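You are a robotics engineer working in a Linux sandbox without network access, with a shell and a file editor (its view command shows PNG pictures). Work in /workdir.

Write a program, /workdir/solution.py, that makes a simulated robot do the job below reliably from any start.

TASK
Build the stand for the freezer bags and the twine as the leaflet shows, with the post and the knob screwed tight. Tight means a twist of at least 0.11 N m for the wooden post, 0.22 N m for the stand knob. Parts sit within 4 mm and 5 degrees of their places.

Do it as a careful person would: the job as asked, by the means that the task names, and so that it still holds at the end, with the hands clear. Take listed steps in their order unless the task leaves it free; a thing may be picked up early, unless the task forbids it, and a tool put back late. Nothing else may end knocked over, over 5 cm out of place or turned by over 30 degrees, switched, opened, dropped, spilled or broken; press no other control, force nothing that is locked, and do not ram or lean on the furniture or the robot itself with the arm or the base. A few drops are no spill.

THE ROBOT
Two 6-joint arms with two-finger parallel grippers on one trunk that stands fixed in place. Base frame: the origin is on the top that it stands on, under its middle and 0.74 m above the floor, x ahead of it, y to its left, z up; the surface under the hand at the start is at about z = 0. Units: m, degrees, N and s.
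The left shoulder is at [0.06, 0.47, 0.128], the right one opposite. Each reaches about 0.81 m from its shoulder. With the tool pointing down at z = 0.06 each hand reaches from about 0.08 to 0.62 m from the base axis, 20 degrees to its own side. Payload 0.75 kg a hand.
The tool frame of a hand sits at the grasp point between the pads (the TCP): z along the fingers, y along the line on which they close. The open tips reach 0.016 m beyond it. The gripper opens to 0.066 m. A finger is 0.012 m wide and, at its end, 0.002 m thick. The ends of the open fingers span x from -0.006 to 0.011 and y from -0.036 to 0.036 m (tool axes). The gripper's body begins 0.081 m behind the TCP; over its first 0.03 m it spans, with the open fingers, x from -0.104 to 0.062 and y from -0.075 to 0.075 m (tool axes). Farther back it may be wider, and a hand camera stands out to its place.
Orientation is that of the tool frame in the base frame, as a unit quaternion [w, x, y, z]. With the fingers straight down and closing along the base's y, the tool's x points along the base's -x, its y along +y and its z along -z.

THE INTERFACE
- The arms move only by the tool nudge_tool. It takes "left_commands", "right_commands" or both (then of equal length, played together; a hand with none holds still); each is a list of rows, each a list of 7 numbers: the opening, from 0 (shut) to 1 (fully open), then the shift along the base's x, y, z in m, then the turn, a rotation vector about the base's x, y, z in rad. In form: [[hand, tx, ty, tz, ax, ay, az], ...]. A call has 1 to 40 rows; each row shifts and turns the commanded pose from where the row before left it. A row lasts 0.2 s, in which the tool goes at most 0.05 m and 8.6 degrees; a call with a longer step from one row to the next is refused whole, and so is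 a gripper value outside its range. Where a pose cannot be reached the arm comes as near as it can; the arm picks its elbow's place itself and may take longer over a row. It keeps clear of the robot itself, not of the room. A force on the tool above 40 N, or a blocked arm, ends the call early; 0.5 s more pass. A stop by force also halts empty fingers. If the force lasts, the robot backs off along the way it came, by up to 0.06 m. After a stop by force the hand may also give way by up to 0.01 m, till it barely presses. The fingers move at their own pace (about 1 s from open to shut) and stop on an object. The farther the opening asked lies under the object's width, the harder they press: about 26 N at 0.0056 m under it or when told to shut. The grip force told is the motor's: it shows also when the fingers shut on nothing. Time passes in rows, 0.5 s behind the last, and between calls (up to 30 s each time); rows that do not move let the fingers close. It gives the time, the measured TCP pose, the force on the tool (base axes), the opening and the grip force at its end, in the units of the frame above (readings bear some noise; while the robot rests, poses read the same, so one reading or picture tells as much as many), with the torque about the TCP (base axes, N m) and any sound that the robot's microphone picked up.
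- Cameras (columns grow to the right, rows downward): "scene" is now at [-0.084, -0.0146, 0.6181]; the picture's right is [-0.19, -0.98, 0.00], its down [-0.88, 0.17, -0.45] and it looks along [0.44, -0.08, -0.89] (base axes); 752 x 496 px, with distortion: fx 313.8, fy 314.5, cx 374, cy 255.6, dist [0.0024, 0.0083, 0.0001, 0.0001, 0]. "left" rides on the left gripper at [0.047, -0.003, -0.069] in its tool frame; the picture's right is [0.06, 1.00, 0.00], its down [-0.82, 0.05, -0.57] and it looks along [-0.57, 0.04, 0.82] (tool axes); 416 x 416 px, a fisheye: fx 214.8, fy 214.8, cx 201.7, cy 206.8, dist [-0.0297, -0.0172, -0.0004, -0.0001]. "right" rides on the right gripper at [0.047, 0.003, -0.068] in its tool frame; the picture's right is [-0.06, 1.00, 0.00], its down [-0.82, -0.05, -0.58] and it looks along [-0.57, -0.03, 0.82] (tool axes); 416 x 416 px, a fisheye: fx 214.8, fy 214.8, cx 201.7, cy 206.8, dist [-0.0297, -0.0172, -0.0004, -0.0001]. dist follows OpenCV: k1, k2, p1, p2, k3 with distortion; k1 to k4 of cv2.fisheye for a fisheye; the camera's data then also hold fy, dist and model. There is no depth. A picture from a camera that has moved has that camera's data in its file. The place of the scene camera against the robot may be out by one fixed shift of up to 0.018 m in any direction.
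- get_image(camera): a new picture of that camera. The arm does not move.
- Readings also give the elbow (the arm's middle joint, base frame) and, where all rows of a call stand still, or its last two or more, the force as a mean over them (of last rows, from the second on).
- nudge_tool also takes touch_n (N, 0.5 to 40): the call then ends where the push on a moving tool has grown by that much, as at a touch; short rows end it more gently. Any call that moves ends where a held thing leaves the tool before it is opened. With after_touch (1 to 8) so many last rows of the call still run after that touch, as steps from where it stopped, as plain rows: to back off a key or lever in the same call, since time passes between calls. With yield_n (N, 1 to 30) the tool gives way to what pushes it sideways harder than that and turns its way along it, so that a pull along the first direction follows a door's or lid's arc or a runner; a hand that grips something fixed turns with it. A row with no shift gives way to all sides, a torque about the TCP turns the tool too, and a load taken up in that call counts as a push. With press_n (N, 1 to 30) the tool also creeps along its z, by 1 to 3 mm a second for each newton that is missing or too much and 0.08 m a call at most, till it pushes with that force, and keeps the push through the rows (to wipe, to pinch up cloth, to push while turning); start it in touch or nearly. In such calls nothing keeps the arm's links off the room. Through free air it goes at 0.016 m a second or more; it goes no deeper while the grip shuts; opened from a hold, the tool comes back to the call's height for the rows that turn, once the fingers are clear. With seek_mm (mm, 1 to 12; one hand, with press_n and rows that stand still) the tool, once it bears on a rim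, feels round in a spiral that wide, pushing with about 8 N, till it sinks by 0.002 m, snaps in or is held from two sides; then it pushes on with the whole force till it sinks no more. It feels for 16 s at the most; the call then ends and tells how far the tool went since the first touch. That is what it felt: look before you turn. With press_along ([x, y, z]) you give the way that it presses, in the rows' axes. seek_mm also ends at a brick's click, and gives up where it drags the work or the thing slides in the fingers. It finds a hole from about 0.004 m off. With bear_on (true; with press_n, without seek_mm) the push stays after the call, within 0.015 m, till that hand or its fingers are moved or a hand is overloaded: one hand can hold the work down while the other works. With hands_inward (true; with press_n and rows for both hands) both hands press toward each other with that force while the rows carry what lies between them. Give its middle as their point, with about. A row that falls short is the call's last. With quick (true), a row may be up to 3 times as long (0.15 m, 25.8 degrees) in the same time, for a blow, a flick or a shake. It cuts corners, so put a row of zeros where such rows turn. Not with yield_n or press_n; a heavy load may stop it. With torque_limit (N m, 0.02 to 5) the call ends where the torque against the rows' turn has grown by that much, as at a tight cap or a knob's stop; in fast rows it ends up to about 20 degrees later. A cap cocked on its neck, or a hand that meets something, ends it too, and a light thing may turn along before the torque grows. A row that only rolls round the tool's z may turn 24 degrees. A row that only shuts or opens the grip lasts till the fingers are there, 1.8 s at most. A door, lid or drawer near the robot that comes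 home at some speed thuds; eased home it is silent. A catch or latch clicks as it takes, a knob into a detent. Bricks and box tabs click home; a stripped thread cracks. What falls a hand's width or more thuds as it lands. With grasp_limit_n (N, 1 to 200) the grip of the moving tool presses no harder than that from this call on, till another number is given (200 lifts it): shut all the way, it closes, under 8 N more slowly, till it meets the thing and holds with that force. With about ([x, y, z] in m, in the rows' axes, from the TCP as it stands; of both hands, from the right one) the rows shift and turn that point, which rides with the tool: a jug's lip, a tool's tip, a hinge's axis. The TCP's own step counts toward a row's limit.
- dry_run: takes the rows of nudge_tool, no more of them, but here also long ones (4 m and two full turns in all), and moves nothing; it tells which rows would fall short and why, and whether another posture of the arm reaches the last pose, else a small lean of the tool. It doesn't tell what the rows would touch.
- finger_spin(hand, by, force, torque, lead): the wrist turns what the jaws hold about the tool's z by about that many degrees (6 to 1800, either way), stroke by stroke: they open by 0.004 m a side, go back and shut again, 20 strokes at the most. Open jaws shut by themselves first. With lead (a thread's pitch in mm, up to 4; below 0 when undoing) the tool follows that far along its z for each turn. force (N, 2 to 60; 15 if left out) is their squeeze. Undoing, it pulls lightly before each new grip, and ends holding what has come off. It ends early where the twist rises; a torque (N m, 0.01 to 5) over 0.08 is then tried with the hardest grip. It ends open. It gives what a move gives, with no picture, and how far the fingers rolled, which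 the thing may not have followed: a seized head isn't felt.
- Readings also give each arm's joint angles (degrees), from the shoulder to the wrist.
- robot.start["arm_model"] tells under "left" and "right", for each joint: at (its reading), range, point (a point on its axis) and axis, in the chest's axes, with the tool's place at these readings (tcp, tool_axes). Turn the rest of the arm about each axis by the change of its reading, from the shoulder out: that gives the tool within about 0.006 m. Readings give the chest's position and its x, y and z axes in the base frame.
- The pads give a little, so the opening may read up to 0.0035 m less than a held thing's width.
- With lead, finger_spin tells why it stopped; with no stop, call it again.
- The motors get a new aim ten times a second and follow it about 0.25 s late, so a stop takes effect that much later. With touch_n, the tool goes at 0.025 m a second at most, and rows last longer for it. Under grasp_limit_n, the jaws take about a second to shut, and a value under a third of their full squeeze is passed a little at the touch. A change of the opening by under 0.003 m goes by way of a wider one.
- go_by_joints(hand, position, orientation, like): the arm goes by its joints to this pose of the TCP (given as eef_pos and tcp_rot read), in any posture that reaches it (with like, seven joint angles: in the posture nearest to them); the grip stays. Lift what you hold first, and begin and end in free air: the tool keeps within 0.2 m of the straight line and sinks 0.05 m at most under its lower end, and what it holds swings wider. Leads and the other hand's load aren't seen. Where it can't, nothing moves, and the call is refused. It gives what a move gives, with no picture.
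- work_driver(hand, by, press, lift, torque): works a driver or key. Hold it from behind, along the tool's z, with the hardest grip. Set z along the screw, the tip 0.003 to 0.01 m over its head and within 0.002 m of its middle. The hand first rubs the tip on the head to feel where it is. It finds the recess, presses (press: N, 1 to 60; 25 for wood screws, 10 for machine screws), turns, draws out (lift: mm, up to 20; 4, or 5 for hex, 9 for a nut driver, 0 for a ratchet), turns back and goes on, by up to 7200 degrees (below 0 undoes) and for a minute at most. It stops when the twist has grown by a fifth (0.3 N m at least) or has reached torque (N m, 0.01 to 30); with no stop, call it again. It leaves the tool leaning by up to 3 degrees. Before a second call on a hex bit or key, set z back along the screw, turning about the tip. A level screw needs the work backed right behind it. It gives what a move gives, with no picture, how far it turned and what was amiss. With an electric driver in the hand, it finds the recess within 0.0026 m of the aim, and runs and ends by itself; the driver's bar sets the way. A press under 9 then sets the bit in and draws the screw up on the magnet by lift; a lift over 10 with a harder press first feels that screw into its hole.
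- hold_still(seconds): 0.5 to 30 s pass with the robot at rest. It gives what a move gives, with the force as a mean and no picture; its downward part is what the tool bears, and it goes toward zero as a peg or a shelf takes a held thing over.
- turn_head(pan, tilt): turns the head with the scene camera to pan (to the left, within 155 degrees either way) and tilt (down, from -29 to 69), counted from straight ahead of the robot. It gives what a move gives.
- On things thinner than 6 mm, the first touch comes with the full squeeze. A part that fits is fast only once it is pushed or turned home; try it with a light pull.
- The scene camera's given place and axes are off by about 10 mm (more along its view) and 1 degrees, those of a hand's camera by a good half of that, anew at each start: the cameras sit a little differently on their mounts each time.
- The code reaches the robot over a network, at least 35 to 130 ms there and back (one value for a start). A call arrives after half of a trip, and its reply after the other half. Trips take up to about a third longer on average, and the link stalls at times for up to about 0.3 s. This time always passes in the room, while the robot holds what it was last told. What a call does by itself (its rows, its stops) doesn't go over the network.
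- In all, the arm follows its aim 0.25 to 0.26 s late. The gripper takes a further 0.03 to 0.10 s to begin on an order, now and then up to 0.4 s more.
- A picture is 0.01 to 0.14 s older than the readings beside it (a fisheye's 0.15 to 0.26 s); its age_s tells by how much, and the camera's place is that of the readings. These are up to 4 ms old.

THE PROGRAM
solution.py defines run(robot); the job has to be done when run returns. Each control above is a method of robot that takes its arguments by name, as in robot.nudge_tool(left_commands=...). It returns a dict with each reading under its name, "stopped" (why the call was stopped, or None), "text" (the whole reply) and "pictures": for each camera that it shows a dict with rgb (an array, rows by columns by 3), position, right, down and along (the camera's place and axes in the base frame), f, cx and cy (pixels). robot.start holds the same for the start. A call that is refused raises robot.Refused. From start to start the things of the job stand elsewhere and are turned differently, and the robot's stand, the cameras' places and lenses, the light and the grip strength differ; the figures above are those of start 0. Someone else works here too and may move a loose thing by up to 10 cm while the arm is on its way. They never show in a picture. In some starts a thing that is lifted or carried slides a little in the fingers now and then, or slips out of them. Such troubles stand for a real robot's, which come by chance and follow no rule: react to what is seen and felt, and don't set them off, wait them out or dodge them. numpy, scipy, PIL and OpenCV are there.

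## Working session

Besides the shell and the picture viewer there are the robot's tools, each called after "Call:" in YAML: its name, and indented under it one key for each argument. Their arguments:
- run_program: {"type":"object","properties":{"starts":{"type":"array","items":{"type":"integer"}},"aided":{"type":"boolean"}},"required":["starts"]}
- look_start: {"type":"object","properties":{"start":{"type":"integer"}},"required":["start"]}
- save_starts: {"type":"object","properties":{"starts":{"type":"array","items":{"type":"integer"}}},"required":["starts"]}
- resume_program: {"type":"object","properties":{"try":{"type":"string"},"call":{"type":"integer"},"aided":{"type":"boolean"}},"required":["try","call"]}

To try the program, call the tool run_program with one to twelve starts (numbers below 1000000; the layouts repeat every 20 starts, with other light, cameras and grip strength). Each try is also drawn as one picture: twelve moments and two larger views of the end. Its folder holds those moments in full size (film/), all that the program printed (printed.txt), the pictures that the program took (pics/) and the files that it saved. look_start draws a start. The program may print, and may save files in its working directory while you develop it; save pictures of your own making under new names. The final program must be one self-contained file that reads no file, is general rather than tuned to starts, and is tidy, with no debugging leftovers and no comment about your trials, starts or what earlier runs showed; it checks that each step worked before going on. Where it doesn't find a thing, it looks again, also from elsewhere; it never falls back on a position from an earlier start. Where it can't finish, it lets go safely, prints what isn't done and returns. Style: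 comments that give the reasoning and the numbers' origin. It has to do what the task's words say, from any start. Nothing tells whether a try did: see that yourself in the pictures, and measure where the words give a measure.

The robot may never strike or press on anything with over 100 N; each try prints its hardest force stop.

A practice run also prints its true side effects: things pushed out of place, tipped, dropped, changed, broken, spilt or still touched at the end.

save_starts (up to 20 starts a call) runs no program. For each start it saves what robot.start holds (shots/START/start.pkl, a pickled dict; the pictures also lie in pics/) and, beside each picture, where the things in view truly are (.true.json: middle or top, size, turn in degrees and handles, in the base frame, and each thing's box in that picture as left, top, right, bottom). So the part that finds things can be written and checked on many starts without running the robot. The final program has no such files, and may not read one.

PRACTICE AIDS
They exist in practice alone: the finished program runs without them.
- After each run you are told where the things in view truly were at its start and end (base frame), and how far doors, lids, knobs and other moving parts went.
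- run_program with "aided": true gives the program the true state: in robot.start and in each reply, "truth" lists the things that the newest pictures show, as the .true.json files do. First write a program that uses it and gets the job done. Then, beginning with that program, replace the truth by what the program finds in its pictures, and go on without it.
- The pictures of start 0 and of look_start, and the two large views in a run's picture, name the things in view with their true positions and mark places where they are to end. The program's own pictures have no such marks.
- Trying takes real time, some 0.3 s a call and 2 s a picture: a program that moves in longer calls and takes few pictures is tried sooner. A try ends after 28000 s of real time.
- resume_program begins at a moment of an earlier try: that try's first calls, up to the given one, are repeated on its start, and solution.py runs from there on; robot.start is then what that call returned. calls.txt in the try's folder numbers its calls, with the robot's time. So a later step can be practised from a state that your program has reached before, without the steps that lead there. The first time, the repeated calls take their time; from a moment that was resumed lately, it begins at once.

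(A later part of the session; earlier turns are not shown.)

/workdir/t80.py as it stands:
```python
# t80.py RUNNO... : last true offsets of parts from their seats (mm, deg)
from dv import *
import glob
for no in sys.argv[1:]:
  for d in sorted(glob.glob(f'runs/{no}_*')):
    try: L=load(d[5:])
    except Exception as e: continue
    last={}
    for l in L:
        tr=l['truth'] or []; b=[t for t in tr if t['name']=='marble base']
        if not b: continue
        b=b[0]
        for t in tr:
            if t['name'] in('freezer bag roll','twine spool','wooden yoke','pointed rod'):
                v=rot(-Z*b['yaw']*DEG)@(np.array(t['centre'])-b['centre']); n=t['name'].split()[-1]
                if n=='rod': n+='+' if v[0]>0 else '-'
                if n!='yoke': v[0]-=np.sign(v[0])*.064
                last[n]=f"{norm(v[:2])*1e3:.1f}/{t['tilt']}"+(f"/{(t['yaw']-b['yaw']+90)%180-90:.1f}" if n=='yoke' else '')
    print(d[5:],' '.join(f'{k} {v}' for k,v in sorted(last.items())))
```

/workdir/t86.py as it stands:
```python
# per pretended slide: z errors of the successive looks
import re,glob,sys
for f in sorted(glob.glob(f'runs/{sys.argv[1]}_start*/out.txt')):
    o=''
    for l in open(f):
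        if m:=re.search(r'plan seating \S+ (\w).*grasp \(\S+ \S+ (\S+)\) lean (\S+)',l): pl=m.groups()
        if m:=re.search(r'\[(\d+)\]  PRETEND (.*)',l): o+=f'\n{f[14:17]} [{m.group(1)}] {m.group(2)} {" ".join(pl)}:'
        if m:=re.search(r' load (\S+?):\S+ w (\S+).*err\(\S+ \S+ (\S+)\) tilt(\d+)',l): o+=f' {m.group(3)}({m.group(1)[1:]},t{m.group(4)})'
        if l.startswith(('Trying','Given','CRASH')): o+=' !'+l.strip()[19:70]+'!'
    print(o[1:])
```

```bash
cd /workdir; python t86.py 055; python t80.py 055
```

```text
288 [74] post 23 l 122.0 0: -2.0(.90,t0) -0.4(.98,t0) -0.6(.97,t0) -0.1(.97,t0)
288 [310] rod 21 l 145.0 17: -0.9(.91,t0) -1.3(.91,t0) -1.7(.96,t0) -1.4(.96,t1)
288 [386] rod 8 l 125.0 0: -0.2(.91,t1) -0.0(.91,t1) -0.3(.93,t1) 0.7(.95,t0) -1.1(.74,t0)
288 [479] bag roll 23 r 100.0 17: -1.0(.91,t0) -0.4(.90,t1) 0.4(.90,t1) -0.3(.91,t0)
288 [555] twine spool 14 l 82.0 32: 1.4(.95,t0) 1.4(.97,t1) 1.3(.94,t1) 0.6(.90,t0)
288 [635] yoke 1 r 13.6 -17: -1.2(.84,t0) -0.7(.84,t0) -0.8(.87,t0) -0.9(.89,t0)
288 [699] knob 12 l 21.0 0: -1.9(.00,t0) -0.4(.90,t1) 0.5(.86,t1) 0.0(.00,t0)
289 [111] post 15 l 122.0 32: -1.5(.94,t0) -1.9(.91,t1) -2.4(.90,t1) -1.6(.89,t0)
289 [347] rod 23 l 145.0 32: -2.9(.85,t1) -3.4(.85,t2) -3.0(.84,t2) -2.4(.84,t2) -2.5(.92,t3)
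289 [433] rod 9 l 125.0 17: -1.4(.86,t0) 0.1(.86,t1) -1.6(.88,t0) -1.7(.97,t1) -2.8(.96,t1)
289 [521] bag roll 13 r 100.0 17: 0.5(.98,t1) 0.6(.96,t1) 0.8(.92,t0) 0.5(.92,t1)
289 [620] twine spool 18 r 82.0 60: -1.2(.90,t0) -0.4(.92,t1) -0.4(.90,t0) 0.1(.94,t0)
289 [714] yoke 3 r 14.0 0: 0.5(.87,t0) -0.8(.87,t0) -0.6(.89,t1) 0.2(.86,t0)
289 [781] knob 6 r 20.6 17: -1.7(.00,t0) -0.9(.93,t0) -1.7(.89,t1) -1.7(.89,t0)
290 [72] post 27 l 122.0 0: -1.6(.87,t0) -1.3(.92,t1) -2.3(.92,t0) -1.1(.95,t0)
290 [297] rod 9 l 125.0 32: -2.7(.85,t0) -0.4(.85,t0) -1.4(.79,t0) -0.9(.93,t0) -2.2(.90,t0)
290 [376] rod 15 l 125.0 0: 0.2(.83,t0) -0.5(.83,t1) -0.4(.92,t1) 0.1(.88,t0) -0.4(.99,t0)
290 [458] bag roll 27 l 100.0 32: 0.1(.85,t1) -2.3(.92,t0) -1.8(.96,t1) -2.3(.87,t1) ! the bag roll does not sit right!
290 [545] twine spool 9 r 82.0 17: 0.8(.97,t0) 2.4(.97,t1) 1.9(.99,t0) 1.8(.83,t1)
290 [620] yoke 1 r 13.6 17: 0.0(.93,t0) -0.3(.92,t0) -0.2(.95,t0) 0.1(.80,t0)
290 [688] knob 7 l 21.0 0: -0.8(.79,t0) -1.5(.92,t1) -1.8(.96,t1) -1.8(.93,t0)
291 [70] post 8 l 122.0 0: -0.6(.86,t0) -0.2(.90,t0) 0.5(.92,t0) 0.4(.91,t0)
291 [324] rod 26 l 125.0 0: -0.4(.96,t0) -0.2(.96,t1) -0.2(.93,t1) 0.6(.86,t2) -0.1(.92,t0) -0.1(.96,t0)
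291 [413] rod 25 l 125.0 0: -2.7(.88,t0) 0.9(.88,t1) 0.2(.91,t1) 0.1(.95,t1) -0.2(.90,t1) 0.0(.98,t1)
291 [503] bag roll 20 r 100.0 32: -2.4(.86,t0) -1.8(.90,t1) -1.6(.89,t1) -1.9(.87,t1)
291 [584] twine spool 19 l 82.0 32: 2.1(.93,t0) 1.2(.97,t1) 1.2(.94,t1) 0.7(.88,t1)
291 [677] yoke 2 r 12.7 -32: -2.3(.77,t0) -2.0(.72,t0) -1.5(.85,t1) -1.9(.89,t0)
291 [741] knob 6 l 20.6 17: -1.8(.97,t0) -1.1(.86,t1) -0.6(.96,t1) -1.2(.89,t0)
292 [72] post 15 l 122.0 0: -1.7(.90,t0) -1.2(.84,t0) -1.8(.93,t0) -2.3(.89,t0)
292 [299] rod 31 l 125.0 0: -4.6(.98,t0) -2.6(.98,t0) -2.5(.90,t0) -2.1(.89,t1) -2.7(.84,t1)
292 [394] rod 36 l 125.0 0: -3.0(.86,t0) -1.9(.86,t1) -1.5(.90,t1) -1.8(.94,t0) -1.5(.92,t0)
292 [469] bag roll 11 l 100.0 17: -0.9(.90,t0) 0.2(.00,t1) -0.0(.99,t0) -0.7(.92,t0)
292 [551] twine spool 22 r 82.0 17: 2.9(.98,t0) 0.3(.96,t0) 1.3(.91,t1) 0.0(.83,t1)
292 [630] yoke 1 r 13.6 -17: 1.7(.83,t0) -0.1(.82,t1) -0.7(.88,t1) -0.5(.87,t1)
292 [691] knob 6 l 21.0 0: -2.5(.80,t1) -1.7(.95,t1) -1.0(.96,t0) -1.4(.00,t0)
293 [72] post 15 l 122.0 17: 0.6(.93,t0) 0.6(.91,t0) -0.5(.98,t0) -0.3(.94,t0)
293 [291] rod 10 l 125.0 32: -0.7(.93,t0) -0.1(.93,t0) -2.2(.85,t0) -1.9(.93,t0) -0.8(.92,t0)
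293 [376] rod 18 l 125.0 0: -1.4(.80,t0) -1.6(.80,t0) -1.6(.88,t0) -0.8(.98,t0)
293 [451] bag roll 34 l 100.0 46: 0.3(.94,t1) ! the left arm stopped: stopped in row 7 (left hand)! -0.6(.86,t0) -0.1(.87,t1) -0.9(.87,t1) -1.2(.86,t1)
293 [600] twine spool 26 r 82.0 17: ! the right arm stopped: stopped in row 2 (right han! 1.6(.98,t0) 0.2(.92,t1) 1.1(.90,t0) 0.8(.91,t1)
293 [715] yoke 0 r 13.6 17: 0.6(.89,t0) 0.8(.91,t0) -0.6(.94,t0) -0.9(.77,t0)
293 [782] knob 5 l 20.6 17: -0.6(.89,t1) -1.0(.90,t4) -0.3(.00,t3) -0.6(.93,t0)
055_start288 rod+ 0.0/0 rod- 1.4/0 roll 2.0/0 spool 1.4/0 yoke 1.0/0/0.0
055_start289 rod+ 0.4/0 rod- 0.4/0 roll 1.0/0 spool 1.7/0 yoke 1.0/0/0.0
055_start290 rod+ 0.3/0 rod- 1.1/0 roll 2.5/0 spool 1.8/0 yoke 1.4/0/0.0
055_start291 rod+ 0.7/0 rod- 0.4/0 roll 2.2/0 spool 1.4/0 yoke 1.0/0/0.0
055_start292 rod+ 1.2/0 rod- 0.5/0 roll 1.2/0 spool 1.0/0 yoke 1.0/0/0.0
055_start293 rod+ 0.5/0 rod- 0.5/0 roll 0.5/0 spool 0.5/0 yoke 1.0/0/-1.0
```

```bash
cd /workdir && cat src/10_geometry.py src/20_camera.py
```

```text
"""Builds the stand for the freezer bags and the twine.

In the leaflet's order: the post is screwed onto the base's stud, the two rods go into the sockets
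with their points up, the roll and the spool go over the rods, the yoke goes on top, and the knob
is screwed down on it.

The holes leave about 1 mm of play, while the arms' readings are off by up to 30 mm. So all work
is done by eye. Things are found by their colours and placed by fitting their outlines to the
picture's edges. Each camera is set right against the marble base, and anew whenever it sees it.
A part is measured in the fingers before it is seated, and on the stand afterwards. A step that
fails a check is begun again, with a new look over the table.
"""

import cv2
import numpy as np
from numpy.linalg import inv
from scipy.sparse.csgraph import dijkstra
from scipy.spatial.transform import Rotation

# ---------------------------------------------------------------- geometry
# Poses are 4 x 4 matrices in the robot's base frame; lengths are in m, angles in rad.

X, Y, Z = np.eye(3)
FLAT = np.array([1.0, 1.0, 0.0])
DEG = np.pi / 180


def first(entry):
    return entry[0]


def norm(v):
    return np.linalg.norm(v, axis=-1)


def unit(v):
    v = np.asarray(v, float)
    return v / np.maximum(norm(v), 1e-12)[..., None]


def rot(vector):
    return cv2.Rodrigues(np.asarray(vector, float))[0]


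def rotvec(matrix):
    return Rotation.from_matrix(matrix).as_rotvec()


def swing(a, b):
    """The shortest rotation vector that takes the direction a to b."""
    axis = np.cross(a, b)
    return unit(axis) * np.arctan2(norm(axis), np.dot(a, b))


def heading(v):
    return np.arctan2(v[..., 1], v[..., 0])


def pose(position=(0, 0, 0), axes=np.eye(3)):
    """One pose, or a stack of them."""
    T = np.zeros(np.broadcast_shapes(np.shape(position)[:-1], np.shape(axes)[:-2]) + (4, 4))
    T[..., :3, :3], T[..., :3, 3], T[..., 3, 3] = axes, position, 1
    return T


def spin(axis, angles):
    """Poses that turn about an axis through the origin."""
    K, angles = np.cross(np.eye(3), axis), np.asarray(angles)[..., None, None]
    return pose(axes=np.eye(3) + np.sin(angles) * K + (1 - np.cos(angles)) * (K @ K))


def apply(T, points):
    """Points carried by a pose; by a stack of poses, one set of points for each."""
    origin = T[..., None, :3, 3] if T.ndim > 2 else T[:3, 3]
    return np.asarray(points, float) @ np.swapaxes(T[..., :3, :3], -1, -2) + origin


def shifted(T, shift):
    return pose(T[..., :3, 3] + shift, T[..., :3, :3])


def turned(T, vector, pivot):
    R = rot(vector)
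    return pose(pivot - R @ pivot, R) @ T


def moved(T, step, pivot):
    """T turned by step[3:] about the pivot and then shifted by step[:3]."""
    return shifted(turned(T, step[3:], pivot), step[:3])


def gap(A, B, pivot):
    """The step for moved() that takes the pose A to B."""
    D = B @ inv(A)
    return np.r_[apply(D, pivot) - pivot, rotvec(D[:3, :3])]


def grid(*axes):
    return np.stack(np.meshgrid(*axes, indexing="ij"), -1).reshape(-1, len(axes))


# ---------------------------------------------------------------- kinematics
# Link lengths and ranges as robot.start["arm_model"] gives them. The six joints are waist,
# shoulder, elbow, forearm roll, wrist pitch and wrist roll, all counted as on the right arm.

SHOULDERS = {"left": np.array([0.06, 0.47, 0.128]), "right": np.array([0.06, -0.47, 0.128])}
UPPER_ARM, CRANK = np.hypot(0.3, 0.0596), np.arctan2(0.0596, 0.3)
FOREARM, HAND = 0.3, 0.1997
# The working ranges also stay clear of the stretched elbow and of the straight wrist, where
# small moves of the tool would call for large ones of the joints.
JOINT_LOW = np.array([-170, -70, 36, -150, 15, -165]) * DEG
JOINT_HIGH = np.array([170, 66, 160, 150, 120, 165]) * DEG
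JOINT_AXES = np.array([Z, Y, Y, Z, Y, Z])
DOWN = np.diag([-1.0, 1.0, -1.0])


def chain(side, q):
    """The frames of the six joints, each turned by its own angle."""
    waist, shoulder, elbow, twist, pitch, roll = np.moveaxis(q, -1, 0)
    frames = [pose(SHOULDERS[side]) @ spin(Z, waist)]
    for link in (spin(Y, shoulder + CRANK), pose(Z * UPPER_ARM) @ spin(Y, elbow - CRANK),
                 pose(Z * FOREARM) @ spin(Z, twist), spin(Y, pitch), spin(Z, roll) @ pose(Z * HAND)):
        frames.append(frames[-1] @ link)
    return frames


def forward(side, q):
    return chain(side, q)[-1]


def joints(side, T):
    """Joint angles for tool poses, elbow up. Out of reach gives the stretched arm."""
    w = T[..., :3, 3] - HAND * T[..., :3, 2] - SHOULDERS[side]
    bend = np.arccos(np.clip((norm(w) ** 2 - UPPER_ARM**2 - FOREARM**2) / (2 * UPPER_ARM * FOREARM), -1, 1))
    lift = np.arctan2(FOREARM * np.sin(bend), UPPER_ARM + FOREARM * np.cos(bend))
    waist, shoulder, elbow = heading(w), np.arctan2(norm(w[..., :2]), w[..., 2]) - lift - CRANK, bend + CRANK
    M = spin(Y, -shoulder - elbow) @ spin(Z, -waist) @ T
    return np.stack([waist, shoulder, elbow, heading(M[..., 2]), np.arccos(np.clip(M[..., 2, 2], -1, 1)),
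                     np.arctan2(M[..., 2, 1], -M[..., 2, 0])], -1)


def aimed(bearing, lean, roll):
    """Tool axes: fingers down, leaned so that they point toward the bearing, then rolled."""
    return rot(Z * bearing) @ rot(-Y * lean) @ DOWN @ rot(Z * roll)


# ---------------------------------------------------------------- pictures


def sample(image, pixels):
    """The image's values at pixel positions of any array shape."""
    flat = np.asarray(pixels, np.float32).reshape(-1, 2)
    count = len(flat)
    padded = np.pad(flat, ((0, -count % 256 if count else 256), (0, 0))).reshape(-1, 256, 2)
    values = cv2.remap(image, padded, None, cv2.INTER_CUBIC, borderMode=cv2.BORDER_REPLICATE)
    return values.reshape(-1, *image.shape[2:])[:count].reshape(pixels.shape[:-1] + image.shape[2:])


class View:
    """A picture with its lens and the camera's pose (axes: right, down, along)."""

    def __init__(self, picture):
        self.rgb = cv2.GaussianBlur(picture["rgb"].astype(np.float32), (0, 0), 0.6)
        axes = np.array([picture["right"], picture["down"], picture["along"]], float).T
        self.pose = pose(picture["position"], rot(rotvec(axes)))
        self.focal = np.array([picture["f"], picture["fy"]])
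        self.centre = np.array([picture["cx"], picture["cy"]])
        self.dist = np.array(picture["dist"], float)
        self.fisheye = picture["model"] == "fisheye"
        # Pixels that show nothing of the room: the border, a fisheye's black corners (its
        # image circle has a radius of 230 px) and, set by the arm, the fingers.
        self.blind = np.ones(self.rgb.shape[:2], np.float32)
        self.blind[3:-3, 3:-3] = 0
        if self.fisheye:
            self.blind[norm(self.pixels() - self.centre) > 222] = 1
        self.softened = {}
        self.earlier = None  # the first view that was taken from the same place

    def soft(self, blur):
        """The logarithm of the blurred picture, in which a contrast is the same in any light."""
        if blur not in self.softened:
            self.softened[blur] = np.log(cv2.GaussianBlur(self.rgb, (0, 0), blur / 2) + 6)
        return self.softened[blur]

    def likeness(self, colour):
        """For each pixel, how well (0 to 1) it suits a colour.

        A colour is a range each of lightness, redness and blueness. All three are counted from
        the grey table's, which takes out the lamp's and the camera's cast."""
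        table = self.project(grid(np.arange(0, 0.5, 0.02), np.arange(-0.45, 0.45, 0.02), [0]))
        table = np.vstack([table[self.shows(table)], self.centre])
        red, green, blue = cv2.split(self.soft(1) - np.median(sample(self.soft(1), table), 0))
        likeness = 1
        for value, (low, high), fade in zip(((red + green + blue) / 3, red - green, blue - green),
                                            colour, (0.25, 0.07, 0.08)):
            likeness = likeness * np.clip(1 - np.maximum(low - value, value - high) / fade, 0, 1)
        return likeness.astype(np.float32)

    def streaks(self):
        """The same for a lying rod, which mirrors the ceiling: a thin, light streak, and rather a new one."""
        now, then = self.soft(1).min(2), (self.earlier or self).soft(1).min(2)
        thin = np.clip(cv2.morphologyEx(now, cv2.MORPH_TOPHAT, np.ones((11, 11))) / 0.12, 0, 1)
        return thin * np.clip(0.55 + 3 * (now - then), 0.55, 1)

    @property
    def eye(self):
        return self.pose[:3, 3]

    def pixels(self):
        return np.moveaxis(np.indices(self.blind.shape)[::-1], 0, -1).astype(float)

    def project(self, points):
        x, y, z = np.moveaxis((np.asarray(points, float) - self.eye) @ self.pose[:3, :3], -1, 0)
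        k = self.dist
        if self.fisheye:
            r = np.hypot(x, y) + 1e-12
            angle = np.minimum(np.arctan2(r, z), 1.5)
            scale = angle * np.polyval([*k[::-1], 1], angle**2) / r
            u, v = x * scale, y * scale
        else:
            z = np.maximum(z, 0.3 * np.hypot(x, y))
            a, b = x / z, y / z
            r2 = a * a + b * b
            scale = np.polyval([k[4], k[1], k[0], 1], r2)
            u = a * scale + 2 * k[2] * a * b + k[3] * (r2 + 2 * a * a)
            v = b * scale + 2 * k[3] * a * b + k[2] * (r2 + 2 * b * b)
        return np.stack([u, v], -1) * self.focal + self.centre

    def rays(self, pixels):
        d = (np.asarray(pixels, float) - self.centre) / self.focal
        if self.fisheye:
            angle = r = norm(d)[..., None]
            for _ in range(8):
                angle = np.minimum(r / np.polyval([*self.dist[::-1], 1], angle**2), 1.5)
            local = np.concatenate([unit(d) * np.sin(angle), np.cos(angle)], -1)
        else:
            d = cv2.undistortPoints(d.reshape(-1, 1, 2), np.eye(3), self.dist).reshape(d.shape)
            local = unit(np.concatenate([d, np.ones_like(d[..., :1])], -1))
        return local @ self.pose[:3, :3].T

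    def shows(self, pixels):
        return sample(self.blind, pixels) < 0.5

    def cover(self, balls):
        """Marks spheres (x, y, z, radius) that stand before the camera as blind."""
        for ball in balls[(balls[:, :3] - self.eye) @ self.pose[:3, 2] > 2 * balls[:, 3]]:
            skin = self.project(ball[:3] + ball[3] * unit(grid(*[[-1, 0, 1]] * 3)))
            cv2.fillConvexPoly(self.blind, cv2.convexHull(skin.astype(np.int32)), 1)

    def trace(self, outline):
        """An outline in the picture: its pixels and the unit normals that point outward."""
        points, along, outward = np.moveaxis(outline, -2, 0)[:3]
        pixels = self.project(points)
        normals = unit(self.project(points + 1e-4 * along) - pixels)[..., ::-1] * [-1, 1]
        side = np.sum((self.project(points + 1e-4 * outward) - pixels) * normals, -1)
        return pixels, normals * np.where(side < 0, -1, 1)[..., None]

    def edges(self, pixels, normals, contrast, reach):
        """The likeliest edge within reach (px) along each normal: its offset and a weight.

        contrast is the direction in RGB in which the inside differs from the outside, or
        zero where any change of colour counts."""
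        steps = np.arange(-reach - 1, reach + 1.1, 0.5)
        line = pixels[:, None] + steps[:, None] * normals[:, None]
        beside = normals[:, None, ::-1] * [-1, 1]
        profile = sum(sample(self.rgb, line + k * beside) for k in (-1, 0, 1)) / 3
        change = profile[:, :-2] - profile[:, 2:]
        slope = np.where(contrast.any(1)[:, None],
                         np.maximum(np.sum(change * contrast[:, None], -1), 0), norm(change))
        before, here, after = slope[:, :-2], slope[:, 1:-1], slope[:, 2:]
        steps = steps[2:-2]
        merit = ((here > before) & (here >= after)) * np.sqrt(here) * np.exp(-(steps / reach) ** 2 / 2)
        best = np.arange(len(pixels)), merit.argmax(1)
        bend = np.maximum(2 * here[best] - before[best] - after[best], 1e-6)
        offsets = steps[best[1]] + np.clip((after[best] - before[best]) / bend / 4, -0.25, 0.25)
        # Grain makes slopes of 2 to 3 grey levels a pixel; from 8 on an edge counts fully.
        weights = np.clip((here[best] - 2.5) / 5.5, 0, 1) * (merit[best] > 0)
        return offsets, weights * self.shows(pixels + offsets[:, None] * normals)


# An outline is an array (n, 4, 3): for each of its samples the point, the direction along the
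# edge, a direction out of the thing, and the expected contrast (see View.edges).

ANY, DARKER, LESS_BLUE = np.zeros(3), unit([-1, -1, -1]), -Z


def line(a, b, count, outward, contrast=ANY):
    a, b = np.asarray(a, float), np.asarray(b, float)
    points = a + (b - a) * (np.arange(count)[:, None] + 0.5) / count
    return np.stack(np.broadcast_arrays(points, unit(b - a), outward, contrast), 1)


def arc(centre, radius, count, middle=0.0, half=np.pi, contrast=ANY):
    angles = middle + half * ((2 * np.arange(count) + 1) / count - 1)
    outward = np.stack([np.cos(angles), np.sin(angles), 0 * angles], 1)
    return np.stack(np.broadcast_arrays(centre + radius * outward, np.cross(Z, outward), outward, contrast), 1)


def placed(T, outline):
    """An outline taken from a thing's own frame to the pose T, or to each of a stack."""
    result = np.broadcast_to(outline, T.shape[:-2] + outline.shape).copy()
    result[..., :3, :] = outline[:, :3] @ np.swapaxes(T[..., None, :3, :3], -1, -2)
    result[..., 0, :] += T[..., None, :3, 3]
    return result


def in_sight(eye, points, screens):
    """Which points none of the screening things hides, or nearly hides, from the eye."""
    shares = np.linspace(0.05, 0.99, 70)[:, None]
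    rays = eye + (points - eye) * shares[..., None]
    slack = np.minimum(0.01 * shares, 0.25 * (1 - shares)) * norm(points - eye)
    seen = np.ones(len(points), bool)
    for thing in screens:
        seen &= (thing.distance(rays) > slack).all(0)
    return seen


def doubt(shifts, turns, axes=np.eye(3)):
    """The covariance of a step (see moved), from its spreads along and about the given axes."""
    frame = np.kron(np.eye(2), axes)
    return frame @ np.diag(np.r_[np.ones(3) * shifts, np.ones(3) * turns] ** 2 + 1e-12) @ frame.T


class Fit:
    """The pose at which a shape's outline lies on the picture's edges.

    covariance says how far the guess may be off, as a step about the pivot. support is the
    share of the visible outline that met an edge, count the number of such samples, and
    information the inverse covariance of what the picture alone says."""

    def __init__(self, view, shape, guess, covariance, pivot=None, screens=(), reach=5, step=np.zeros(6)):
        pivot = guess[:3, 3] if pivot is None else pivot
        self.prior, self.step, self.pose = inv(covariance), step.copy(), moved(guess, step, pivot)
        swell = 0
        for index, reach in enumerate(np.r_[np.geomspace(reach, 2, 4), 2]):
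            if index % 3 == 0:
                whole = shape.outline(apply(inv(self.pose), view.eye))
                own = whole[in_sight(view.eye, apply(self.pose, whole[:, 0]), screens)]
            outline = placed(self.pose, own)
            points = outline[:, 0]
            pixels, normals = view.trace(outline)
            visible = view.shows(pixels)
            offsets, weights = view.edges(pixels, normals, outline[:, 3], reach)
            weights = weights * visible
            slopes = np.stack([np.sum((view.project(points + 1e-5 * axis) - pixels) * normals, 1) / 1e-5
                               for axis in (X, Y, Z)], 1)
            # Single edges are good to 0.2 px, but neighbours err together: count 0.55 px, and
            # for edges close to the camera the 0.25 mm to which the shapes are known.
            noise = np.hypot(0.55, 0.00025 * norm(slopes))
            slopes = np.hstack([slopes, np.cross(points - pivot - self.step[:3], slopes)])
            for _ in range(4):
                misses = offsets - np.sum((view.project(apply(self.pose, own[:, 0])) - pixels) * normals, 1)
                trust = weights / (1 + (1.8 * (misses - swell) / (noise * reach)) ** 2) ** 2 / noise**2
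                # Glare and blur swell or shrink the whole outline by about 0.7 px, which must
                # not be taken for nearness.
                shares = trust / (trust.sum() + 1 / 0.7**2)
                swell, pull = shares @ misses, (slopes - shares @ slopes).T * trust
                self.information = pull @ slopes
                self.step += np.linalg.solve(self.information + self.prior, pull @ misses - self.prior @ self.step)
                self.pose = moved(guess, self.step, pivot)
        self.count = np.sum(weights * (np.abs(misses - np.clip(swell, -0.7, 0.7)) < 1.7 * noise))
        self.visible = visible.sum()
        # A scrap of outline proves little, so at least 40 % of the whole counts as visible.
        self.support = self.count / max(self.visible, 0.4 * len(whole), 1)

    def merit(self):
        """The support, less what it took to get there from the guess."""
        return self.support - 0.004 * self.step @ self.prior @ self.step


def edge_merit(view, outlines, blur):
    """How well outlines (..., n, 4, 3) lie on edges when a few pixels (blur) don't matter."""
    image = view.soft(blur)
    pixels, normals = view.trace(outlines)
    change = sample(image, pixels - blur * normals) - sample(image, pixels + blur * normals)
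    contrast = outlines[..., 3, :]
    step = np.where(contrast.any(-1), np.sum(change * contrast, -1), norm(change))
    # Capped, so that the whole outline counts for more than a few hard edges.
    return np.mean(np.clip(step / 0.5, -0.5, 1) * view.shows(pixels), -1)


def search(view, shape, guess, covariance, screens=(), pivot=None):
    """A Fit whose guess may be many pixels off: it starts from the best of a cloud of poses."""
    pivot = guess[:3, 3] if pivot is None else pivot
    outline = placed(guess, shape.outline(apply(inv(guess), view.eye)))
    outline = outline[in_sight(view.eye, outline[:, 0], screens)]
    outline = placed(pose(-pivot), outline[::1 + len(outline) // 70])
    random, root = np.random.default_rng(0), np.linalg.cholesky(covariance)
    cloud = np.zeros((1, 6))
    for scatter, count, blur in ((1.2, 1500, 5), (0.35, 40, 3), (0.12, 30, 2)) if len(outline) else ():
        cloud = np.vstack([cloud, (cloud + scatter * random.normal(size=(count, *cloud.shape))).reshape(-1, 6)])
        steps = cloud @ root.T
        poses = pose(pivot + steps[:, :3], Rotation.from_rotvec(steps[:, 3:]).as_matrix())
        merit = edge_merit(view, placed(poses, outline), blur) - 0.002 * norm(cloud) ** 2
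        cloud = cloud[np.argsort(-merit)[:15]]
    # The guess itself is tried too, also with a short reach, lest a harder edge nearby draw it off.
    starts = (5, np.zeros(6)), (3, np.zeros(6)), (5, root @ cloud[0])
    return max((Fit(view, shape, guess, covariance, pivot, screens, *start) for start in starts), key=Fit.merit)


def triangulate(views, shape, guess, covariance, screens):
    """A search through several views in turn, each narrowing the next one's doubt. Gives their fits."""
    fits = []
    for view in views:
        fit = search(view, shape, guess, covariance, screens, apply(guess, Z * shape.height / 2))
        # From one view to the next, the camera's place is good to about 1 mm.
        guess, covariance = fit.pose, inv(fit.prior + fit.information / 4) + doubt(0.001, 0.3 * DEG)
        fits.append(fit)
    return fits
```

```bash
cd /workdir && cat src/30_shapes.py src/35_hand.py; sed -n 150,290p src/40_find.py
```

```text
# ---------------------------------------------------------------- shapes
# A shape's frame sits in the middle of its underside, z up. Each gives the distance of points
# to it, and its outline as seen from an eye.


def solid(*beyond):
    """The distance to a solid, from how far a point lies beyond each pair of its faces."""
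    return np.sqrt(sum(np.maximum(b, 0) ** 2 for b in beyond)) + np.minimum(np.max(beyond, 0), 0)


class Round:
    """A turned part, given by the corners (radius, height; in mm) of its profile from the foot up.

    It may have bores (their radii at the foot and the top), and stripes (heights at which its side
    changes colour)."""

    def __init__(self, *corners, bores=(0, 0), stripes=()):
        self.corners = np.array(corners) / 1000
        self.radius, self.height = self.corners.max(0)
        self.width = 2 * self.radius
        self.body = self.corners[self.corners[:, 0] > 0.35 * self.radius, 1].max()  # its height without a stud
        self.bores, self.stripes = np.array(bores) / 1000, np.array(stripes) / 1000

    def distance(self, p):
        r, z = np.hypot(p[..., 0], p[..., 1]), p[..., 2]
        return np.min([solid(r - radius, np.abs(z - height / 2) - height / 2)
                       for radius, height in ((self.radius, self.body), self.corners[-1])], 0)

    def outline(self, eye):
        radii, heights = self.corners.T
        # Each face of the profile shows within an angle to either side of the eye's bearing.
        outward, upward = np.diff(np.r_[0, radii, 0]), np.r_[0, np.diff(heights), 0]
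        beside = np.r_[0, radii] + outward * (eye[2] - np.r_[heights[0], heights]) / (upward + 1e-9)
        shown = np.arccos(np.clip(beside / (norm(eye[:2]) + 1e-9), -1, 1))
        slopes = np.arctan2(upward, outward)
        pieces = [arc(Z * height, bore, 14 * (bore > 0 and shows), contrast=DARKER)
                  for bore, height, shows in zip(self.bores, (0, self.height), (eye[2] < 0, eye[2] > self.height))]
        for sign in (-1, 1):
            # The outline runs along a face where that turns away, and from face to face along a rim.
            for k, (radius, height) in enumerate(self.corners):
                if 0.3 < shown[k] < np.pi - 0.3:
                    side = rot(Z * sign * shown[k])[:, 0]
                    ends = side * radii[k - 1] + Z * heights[k - 1], side * radius + Z * height
                    pieces.append(line(*ends, int(np.sqrt(upward[k] / 0.0003)), side))
                # A hollow corner, as at the root of a stud, shows where both its faces do.
                near, far = sorted(shown[k:k + 2]) if slopes[k + 1] > slopes[k] else (0, shown[k:k + 2].min())
                half, middle = (far - near) / 2, sign * (far + near) / 2
                pieces.append(arc(Z * height, radius, round(half * (3 + radius / 0.003)), middle, half))
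        for height in self.stripes:
            half = 0.8 * np.arccos(self.radius / max(norm(eye[:2]), self.radius))
            pieces.append(arc(Z * height, self.radius, int(8 * half), 0, half))
        return placed(spin(Z, heading(eye)), np.concatenate(pieces))

    def balls(self):
        """Spheres (x, y, z, radius) that fill it: a row along its axis, or rings if it is stout."""
        size = min(self.radius, 0.008)
        ring = arc(0 * Z, self.radius - size, 8 if self.radius > size else 1)[:, 0]
        heights = np.linspace(size, self.height - size, int(self.height / 0.012) + 1)
        return np.array([[x, y, z, size] for z in heights for x, y, _ in ring])


class Slab:
    """A flat block, long along its x, with holes (x, radius) on its middle line."""

    def __init__(self, length, width, height, holes=(), hole_contrast=DARKER):
        self.length, self.width, self.height = length, width, height
        self.holes, self.hole_contrast = holes, hole_contrast

    def distance(self, p):
        return solid(np.abs(p[..., 0]) - self.length / 2, np.abs(p[..., 1]) - self.width / 2,
                     np.abs(p[..., 2] - self.height / 2) - self.height / 2)

    def sides(self):
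        """For each side: its outward direction, its foot's middle and half its straight span."""
        half = np.array([self.length, self.width, 0]) / 2
        return [(side, side * half, along * (0.95 * half - 0.003))
                for side, along in ((X, Y), (-X, Y), (Y, X), (-Y, X))]

    def outline(self, eye):
        pieces = [arc(X * x + Z * self.height, radius, 16, contrast=self.hole_contrast)
                  for x, radius in self.holes]
        for side, foot, span in self.sides():
            top = foot + Z * self.height
            # A side face that shows as a sliver (0.3 to 4 px) blurs its two edges into one.
            face = norm(np.cross(unit(np.cross(foot - eye, span)), unit(np.cross(top - eye, span))))
            face *= np.sign((eye - foot) @ side)
            for middle in [top] if face < 0.0015 else [top, foot] if face > 0.018 else []:
                pieces.append(line(middle - span, middle + span, int(norm(span) / 0.0027), side))
        return np.concatenate(pieces)

    def balls(self):
        size = self.height / 2
        return grid(np.linspace(-1, 1, 15) * (self.length / 2 - size),
                    np.linspace(-1, 1, 3) * (self.width / 2 - size), [size], [size])


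class Tray(Slab):
    """A floor with a low rim, of which only the upper edge shows well."""

    FLOOR, RIM = 0.004, 0.01

    def distance(self, p):
        beyond = np.maximum(np.abs(p[..., 0]) - self.length / 2, np.abs(p[..., 1]) - self.width / 2)
        return np.minimum(solid(beyond, p[..., 2] - self.FLOOR),
                          solid(np.abs(beyond + 0.003) - 0.003, p[..., 2] - self.height))

    def outline(self, eye):
        return np.concatenate([line(foot + Z * self.height - span, foot + Z * self.height + span, 24, side)
                               for side, foot, span in self.sides()])


class Balls:
    """Spheres, as rows of x, y, z and radius."""

    def __init__(self, rows):
        self.rows = np.array(rows, float)

    def distance(self, p):
        centres = self.rows[:, :3]
        squares = norm(p)[..., None] ** 2 - 2 * p @ centres.T + norm(centres) ** 2
        return np.min(np.sqrt(np.abs(squares)) - self.rows[:, 3], -1)


class Thing:
    """A shape at a pose."""

    def __init__(self, shape, T):
        self.shape, self.pose = shape, T

    @property
    def foot(self):
        return self.pose[:3, 3]

    def distance(self, points):
        return self.shape.distance(apply(inv(self.pose), points))


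class Group:
    """Things fixed to each other. The first ones give the outline; the others only take up room."""

    def __init__(self, outlined, others=()):
        self.outlined, self.others = list(outlined), list(others)

    def distance(self, p):
        return np.min([member.distance(p) for member in self.outlined + self.others], 0)

    def outline(self, eye):
        pieces = []
        for member in self.outlined:
            outline = placed(member.pose, member.shape.outline(apply(inv(member.pose), eye)))
            rest = [other for other in self.outlined + self.others if other is not member]
            pieces.append(outline[in_sight(eye, outline[:, 0], rest)])
        return np.concatenate(pieces)


# ---------------------------------------------------------------- the kit
# Sizes are measured in close pictures. Colours are ranges for View.likeness.

SOCKET_X, SOCKET_FLOOR, BASE_TOP = 0.064, 0.006, 0.026
MARBLE = Slab(0.216, 0.104, 0.024, [(-SOCKET_X, 0.0086), (SOCKET_X, 0.0086)], LESS_BLUE)
YOKE = Slab(0.168, 0.036, 0.010, [(-SOCKET_X, 0.006), (0, 0.005), (SOCKET_X, 0.006)])
STUD = Round((4, 0), (4, 40))
POST = Round((12, 0), (12, 140), (4, 140), (4, 162))
ROD = Round((5, 0), (5, 167), (2, 177))
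ROLL = Round((21.8, 1), (23.5, 3), (23.5, 127), (21.8, 129), (10, 130), bores=(8.8, 8.8), stripes=(44, 86))
SPOOL = Round((22, 2), (25.3, 5), (25.3, 95), (22, 98), (10, 100), bores=(8.7, 8.7))
KNOB = Round((17.2, 0), (17, 24), bores=(4.5, 0))

# The rack is part of its tray; the post and the two rods stand in it at these places.
RACK_PLACES = np.array([[0.056, 0.04, Tray.FLOOR], [-0.004, 0.04, Tray.FLOOR], [-0.058, 0.04, Tray.FLOOR]])
RACK = Slab(0.178, 0.051, 0.03, list(zip(RACK_PLACES[:, 0], (0.0127, 0.0057, 0.0057))))
POST_TRAY = Group([Thing(Tray(0.198, 0.188, Tray.RIM), pose()), Thing(RACK, pose([0, 0.04, Tray.FLOOR]))])
# The refill tray has two pegs, 43 mm from its rim, and two bars that bear the yoke.
PEG, PEG_PLACES, PEG_GAP, BAR_TOP = Round((6, 0), (6, 20)), grid([-0.05, 0.05], [0.04], [0]), 0.043, 0.016
REFILL_TRAY = Group([Thing(Tray(0.21, 0.19, Tray.RIM), pose())],
                    [Thing(PEG, pose(place)) for place in PEG_PLACES]
                    + [Thing(Slab(0.01, 0.05, BAR_TOP), pose([x, -0.05, 0])) for x in (-0.035, 0.035)])
# An A3 board that leans back by 28 degrees, and the prop behind it. Its frame is at its lower edge.
BOARD = spin(X, 62 * DEG) @ pose([0, 0.1485, -Tray.FLOOR])
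LEAFLET = Group([Thing(Tray(0.42, 0.297, Tray.FLOOR), BOARD)], [Thing(Slab(0.42, 0.08, 0.2), pose(Y * 0.155))])
PRINTED_KNOBS = [-0.058, -0.054, Tray.FLOOR], [-0.021, -0.001, Tray.FLOOR]

WHITE = (0.25, 2), (-0.08, 0.08), (-0.1, 0.08)
PAPER = (-0.4, 2), (-0.04, 0.08), (-0.1, 0.06)
GREY = (-0.7, 0.3), (-0.08, 0.08), (-0.06, 0.1)
BLACK = (-3, -0.38), (-0.11, 0.08), (-0.06, 0.12)
WOOD = (-0.9, 0.3), (0.24, 0.5), (-0.7, -0.25)
TWINE = (-0.7, 0.35), (0.1, 0.23), (-0.5, -0.2)
BEIGE = (-0.3, 0.6), (0.04, 0.17), (-0.33, -0.14)
BLUE = (-0.7, 0.7), (-0.8, -0.22), (0.1, 0.6)
GREEN = (-0.9, 0.2), (-0.5, -0.15), (-0.3, -0.06)
STEEL = None  # has no colour of its own


# ---------------------------------------------------------------- the hand

FULL_OPENING, FINGERTIP = 0.066, 0.016
# Spheres (x, y, z, radius; tool frame) that cover one finger, with y counted from its pad ...
FINGER_BALLS = np.array([(3, 1, 12, 4), (-1, 3, 3, 5), (5, 3, 3, 5), (-4, 6, -7, 7), (7, 6, -7, 7),
                         (-7, 10, -20, 9), (9, 10, -20, 9), (-11, 15, -35, 12), (11, 15, -35, 12),
                         (-13, 18, -52, 15), (13, 18, -52, 15), (-9, 18, -72, 15), (9, 18, -72, 15)]) / 1000
# ... and the rest of the hand: the fingers' rail, the camera, the body, its motor and the wrist.
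HAND_BALLS = np.array([*grid([-9, 9], range(-63, 64, 21), [-94], [16]), (51, 0, -87, 12), (32, 0, -90, 8),
                       (-15, 0, -115, 34), (-62, 0, -128, 22), (-97, -12, -120, 24), (-97, 12, -120, 24),
                       (0, 0, -160, 42), (0, 0, -200, 40)]) / 1000
LINK_BALLS = grid([0], [0], np.linspace(0, 0.27, 7), [0.042])

# The cameras' nominal places in the tool frame, from the robot's description.
MOUNTS = {"left": pose([0.0471, -0.0028, -0.068], rot([-0.4899, -0.4618, 1.4603])),
          "right": pose([0.047, 0.0028, -0.0677], rot([-0.4691, -0.498, 1.575]))}


class Fingers:
    """Both fingers at an opening, in the tool frame."""

    # Straight edges of one finger, triangulated from hand-camera pictures: both ends in mm
    # (y from the pad), the number of samples, and the side on which the room shows.
    EDGES = [((6.1, 0.1, 16.1), (-0.5, 0.0, 16.0), 4, Z),
             ((-2.89, 0.28, 13.25), (-23.41, 5.93, -44.77), 24, -X),
             ((17.55, 22.82, -31.84), (8.73, 2.97, 12.77), 20, Z),
             ((8.81, 5.85, -38.9), (9.42, 7.95, -45.5), 6, -X),
             ((13.77, 6.95, -47.69), (18.67, 7.56, -52.94), 8, -Z),
             ((17.58, 7.82, -55.82), (8.04, 7.62, -55.91), 8, Z),
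             ((-18.51, 7.49, -57.55), (-19.04, 7.71, -61.97), 4, -X)]
    # Corners of a hull round that finger, in the same frame.
    HULL = [(8, -0.5, 17), (-2, -0.5, 17), (8, 3, 17), (-28, 6, -57), (-20, 6, -80),
            (27, 6, -52), (27, 6, -80), (24, 34, -47), (24, 34, -80)]

    def __init__(self, width):
        self.width = width

    def both(self, millimetres):
        points = np.array(millimetres) / 1000 + Y * self.width / 2
        return points, points * [1, -1, 1]

    def outline(self, eye=None):
        return np.concatenate([line(*ends, count, outward, DARKER)
                               for a, b, count, outward in self.EDGES for ends in self.both([a, b])])

    def hide(self, view, tool):
        """Marks the fingers as blind in their camera's view."""
        for corners in self.both(self.HULL):
            between = corners[:, None, None] + (corners - corners[:, None])[:, :, None] * np.linspace(0, 1, 5)[:, None]
            hull = cv2.convexHull(view.project(apply(tool, between.reshape(-1, 3))).astype(np.int32))
            cv2.fillConvexPoly(view.blind, hull, 1)
            cv2.polylines(view.blind, [hull], True, 1, 5)


def find_mount(view, side, width):
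    """Where the camera truly sits on the tool (up to 13 mm off), from the open fingers."""
    view.pose = MOUNTS[side]
    fingers = Fingers(width)
    shifts = grid(*[np.arange(-0.016, 0.0161, 0.002)] * 3)
    outlines = np.repeat(fingers.outline()[None, ::2], len(shifts), 0)
    outlines[:, :, 0] += shifts[:, None]
    guess = pose(shifts[edge_merit(view, outlines, 4).argmax()])
    fit = Fit(view, fingers, guess, doubt(0.005, 0.6 * DEG), pivot=view.eye, reach=10)
    return fit.support, inv(fit.pose) @ MOUNTS[side]


        return None

    def in_rack(self, part):
        place = self.racked(part)
        return place is not None and norm(part.foot - place[:3, 3]) < 0.02 and part.upright(part.pose)

    def unjamming(self, part):
        """If a part stands jammed between a peg and the tray's rim: the two ways out, the shorter first."""
        tray = self.refill_tray.pose
        if tray is None or part.shape.width < PEG_GAP or not part.upright(part.pose):
            return []
        place = apply(inv(tray), part.foot) * FLAT
        off_peg = min(place - PEG_PLACES, key=norm)
        along, across = np.argsort(np.abs(off_peg[:2]))
        jammed = 0.015 < off_peg[across] * np.sign(place[across]) < PEG_GAP and abs(off_peg[along]) < 0.025
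        return [tray[:3, along] * np.copysign(1, off_peg[along]) * sign for sign in (1, -1) if jammed]

    def ground(self, places, item):
        """The height of what the item would rest on at these places."""
        heights = np.zeros(np.shape(places)[:-1])
        levels = [(self.refill_tray, Tray.FLOOR, BAR_TOP if item is self.yoke else Tray.FLOOR),
                  (self.post_tray, Tray.FLOOR, Tray.FLOOR), (self.post_tray, RACK.height, Tray.FLOOR + RACK.height),
                  (self.stand, BASE_TOP, BASE_TOP)]
        for thing, probe, height in levels if isinstance(item, Part) else ():
            if thing.pose is not None:
                heights[thing.distance(places * FLAT + Z * (probe - 0.002)) < 0] = height
        return heights

    def surfaced(self, part, T, eye):
        """A part's pose, brought nearer to the eye that saw it till it isn't sunk in the table or a tray."""
        balls, nearer = part.shape.balls(), eye - apply(T, part.middle)
        centres = apply(T, balls[:, :3])
        sunk = np.minimum(self.ground(centres, part), Tray.FLOOR) + balls[:, 3] - centres[:, 2]
        return shifted(T, nearer / nearer[2] * sunk.max(initial=0))

    def goal(self, part):
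        """The pose in which a part is let go of on the stand."""
        return shifted(self.stand.pose @ part.seat.pose, Z * part.seat.thread)

    def over_seat(self, item):
        """Whether a part is on its stud, socket or rod, however well and whichever end up."""
        return isinstance(item, Part) and norm(apply(item.pose - self.goal(item), item.middle) * [1, 1, 0.2]) < 0.01

    def attach(self, part):
        """From now on the part belongs to the stand. Those without play also show where that is."""
        self.items.remove(part)
        group = self.stand.shape
        (group.outlined if part is self.post else group.others).append(Thing(part.shape, part.seat.pose))


class Finder:
    """Looks for one item in one view."""

    def __init__(self, view, item, world):
        self.view, self.item, self.world = view, item, world
        self.maps = [view.likeness(colour) if colour else view.streaks() for colour, _ in item.marks]

    def tint(self, poses, screens=()):
        """How well the colours suit each pose. The first mark must; the others only add to it."""
        result = 1
        for index, (likeness, (_, points)) in enumerate(zip(self.maps, self.item.marks)):
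            points = apply(poses, points)
            pixels = self.view.project(points)
            seen = self.view.shows(pixels)
            if screens:
                seen &= in_sight(self.view.eye, points, screens)
            share = np.sum(sample(likeness, pixels) * seen, -1) / np.maximum(seen.sum(-1), 0.3 * seen.shape[-1])
            result = result * (0.6 + 0.4 * share if index else share)
        return result

    def check(self, guess):
        """Fits the outline from a guess a few pixels off. Gives a score (0 to 1) and the pose."""
        anchor, screens = apply(guess, self.item.marks[0][1].mean(0)), self.world.things(self.item)
        covariance = doubt([0.006, 0.006, 0.0002], 0.5 * DEG if self.item.upright(guess) else [DEG, DEG, 5 * DEG])
        fit = Fit(self.view, self.item.shape, guess, covariance, anchor, screens)
        # The tilt only makes up for the camera's error; the thing itself rests as it did.
        T = moved(guess, fit.step * [1, 1, 0, 0, 0, 1], anchor)
        return fit.support * self.tint(fit.pose, screens) * self.item.credit(T), T

    def candidates(self, rest):
        """Poses on a grid over the table at which the colours are about right, and how well they suit."""
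        view, item, anchor = self.view, self.item, apply(rest, self.item.marks[0][1][0])
        # Three pixels apart; the large things, whose marks are wide, get by with five.
        pitch = (3 if isinstance(item, Part) else 5) * norm(view.eye - np.r_[TABLE.mean(0), anchor[2]]) / view.focal[0]
        places = grid(*[np.arange(*span, pitch) for span in TABLE.T], [anchor[2]])
        # What lies on its side may well lie across a tray's rim.
        places[:, 2] += np.maximum(self.world.ground(places, item), Tray.RIM * (rest[2, 2] < 0.5))
        pixels = view.project(places)
        near = sample(cv2.dilate(self.maps[0], np.ones((7, 7))), pixels) * view.shows(pixels) > 0.5
        turns = spin(Z, np.arange(*item.headings, 360 if item.upright(rest) else 6) * DEG) @ shifted(rest, -anchor)
        poses = shifted(turns, places[near, None]).reshape(-1, 4, 4)
        tints = self.tint(poses)
        good = tints > 0.45 * tints.max(initial=0.1)
        return poses[good], tints[good]

    def edginess(self, poses, count):
        """The edge_merit of each pose, from so many samples. Poses seen from the same side share one outline."""
        eyes, merit = np.einsum("ni,nij->nj", self.view.eye - poses[:, :3, 3], poses[:, :3, :3]), np.zeros(len(poses))
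        sides = np.round(unit(eyes) * 5) @ [1, 16, 256]
        for side in np.unique(sides):
            outline = self.item.shape.outline(eyes[sides == side].mean(0))
            outline = outline[np.linspace(0, len(outline) - 1, count).astype(int)]
            merit[sides == side] = edge_merit(self.view, placed(poses[sides == side], outline), 3)
        return merit

    def sweep(self, rest):
        """The best score and pose on the table, for one of the ways in which the item can rest."""
        poses, tints = self.candidates(rest)
        for count in (14, 60):
            merit = np.sqrt(tints) * self.edginess(poses, count)
            kept = np.argsort(-merit)[:6000]
            poses, tints, merit = poses[kept], tints[kept], merit[kept]
        best, ends = (0, None), apply(poses, np.vstack([0 * X, X, Z]) * 0.05)
        for count in range(20):
            if merit.max(initial=0) <= 0 or (count > 3 and best[0] > 0.75):
                break
            k = merit.argmax()
            score, T = self.check(poses[k])
            if score > best[0] and (not isinstance(self.item, Part) or self.world.has_room(self.item, T)):
                best = score, T
            merit[norm(ends - ends[k]).max(1) < 0.015] = 0
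        return best

    def find(self):
        """The score and the pose: where the item was or belongs, or else anywhere on the table."""
        item, world = self.item, self.world
        found = [(0, None)] if item.pose is None else [self.check(item.pose)]
        if (racked := world.racked(item)) is not None:
            # From afar an upright rod hardly shows, so the rack is trusted till the hand has looked.
            found.append((SURE * item.credit(racked), racked))
        if item.misses:
            found.append(self.check(world.goal(item)))
        for rest in item.rests:
            best = max(found, key=first)[0]
            if best < SURE + 0.15 * bool(item.misses) and (other := self.sweep(rest))[0] > best + 0.1:
                found.append(other)
        return max(found, key=first)
```

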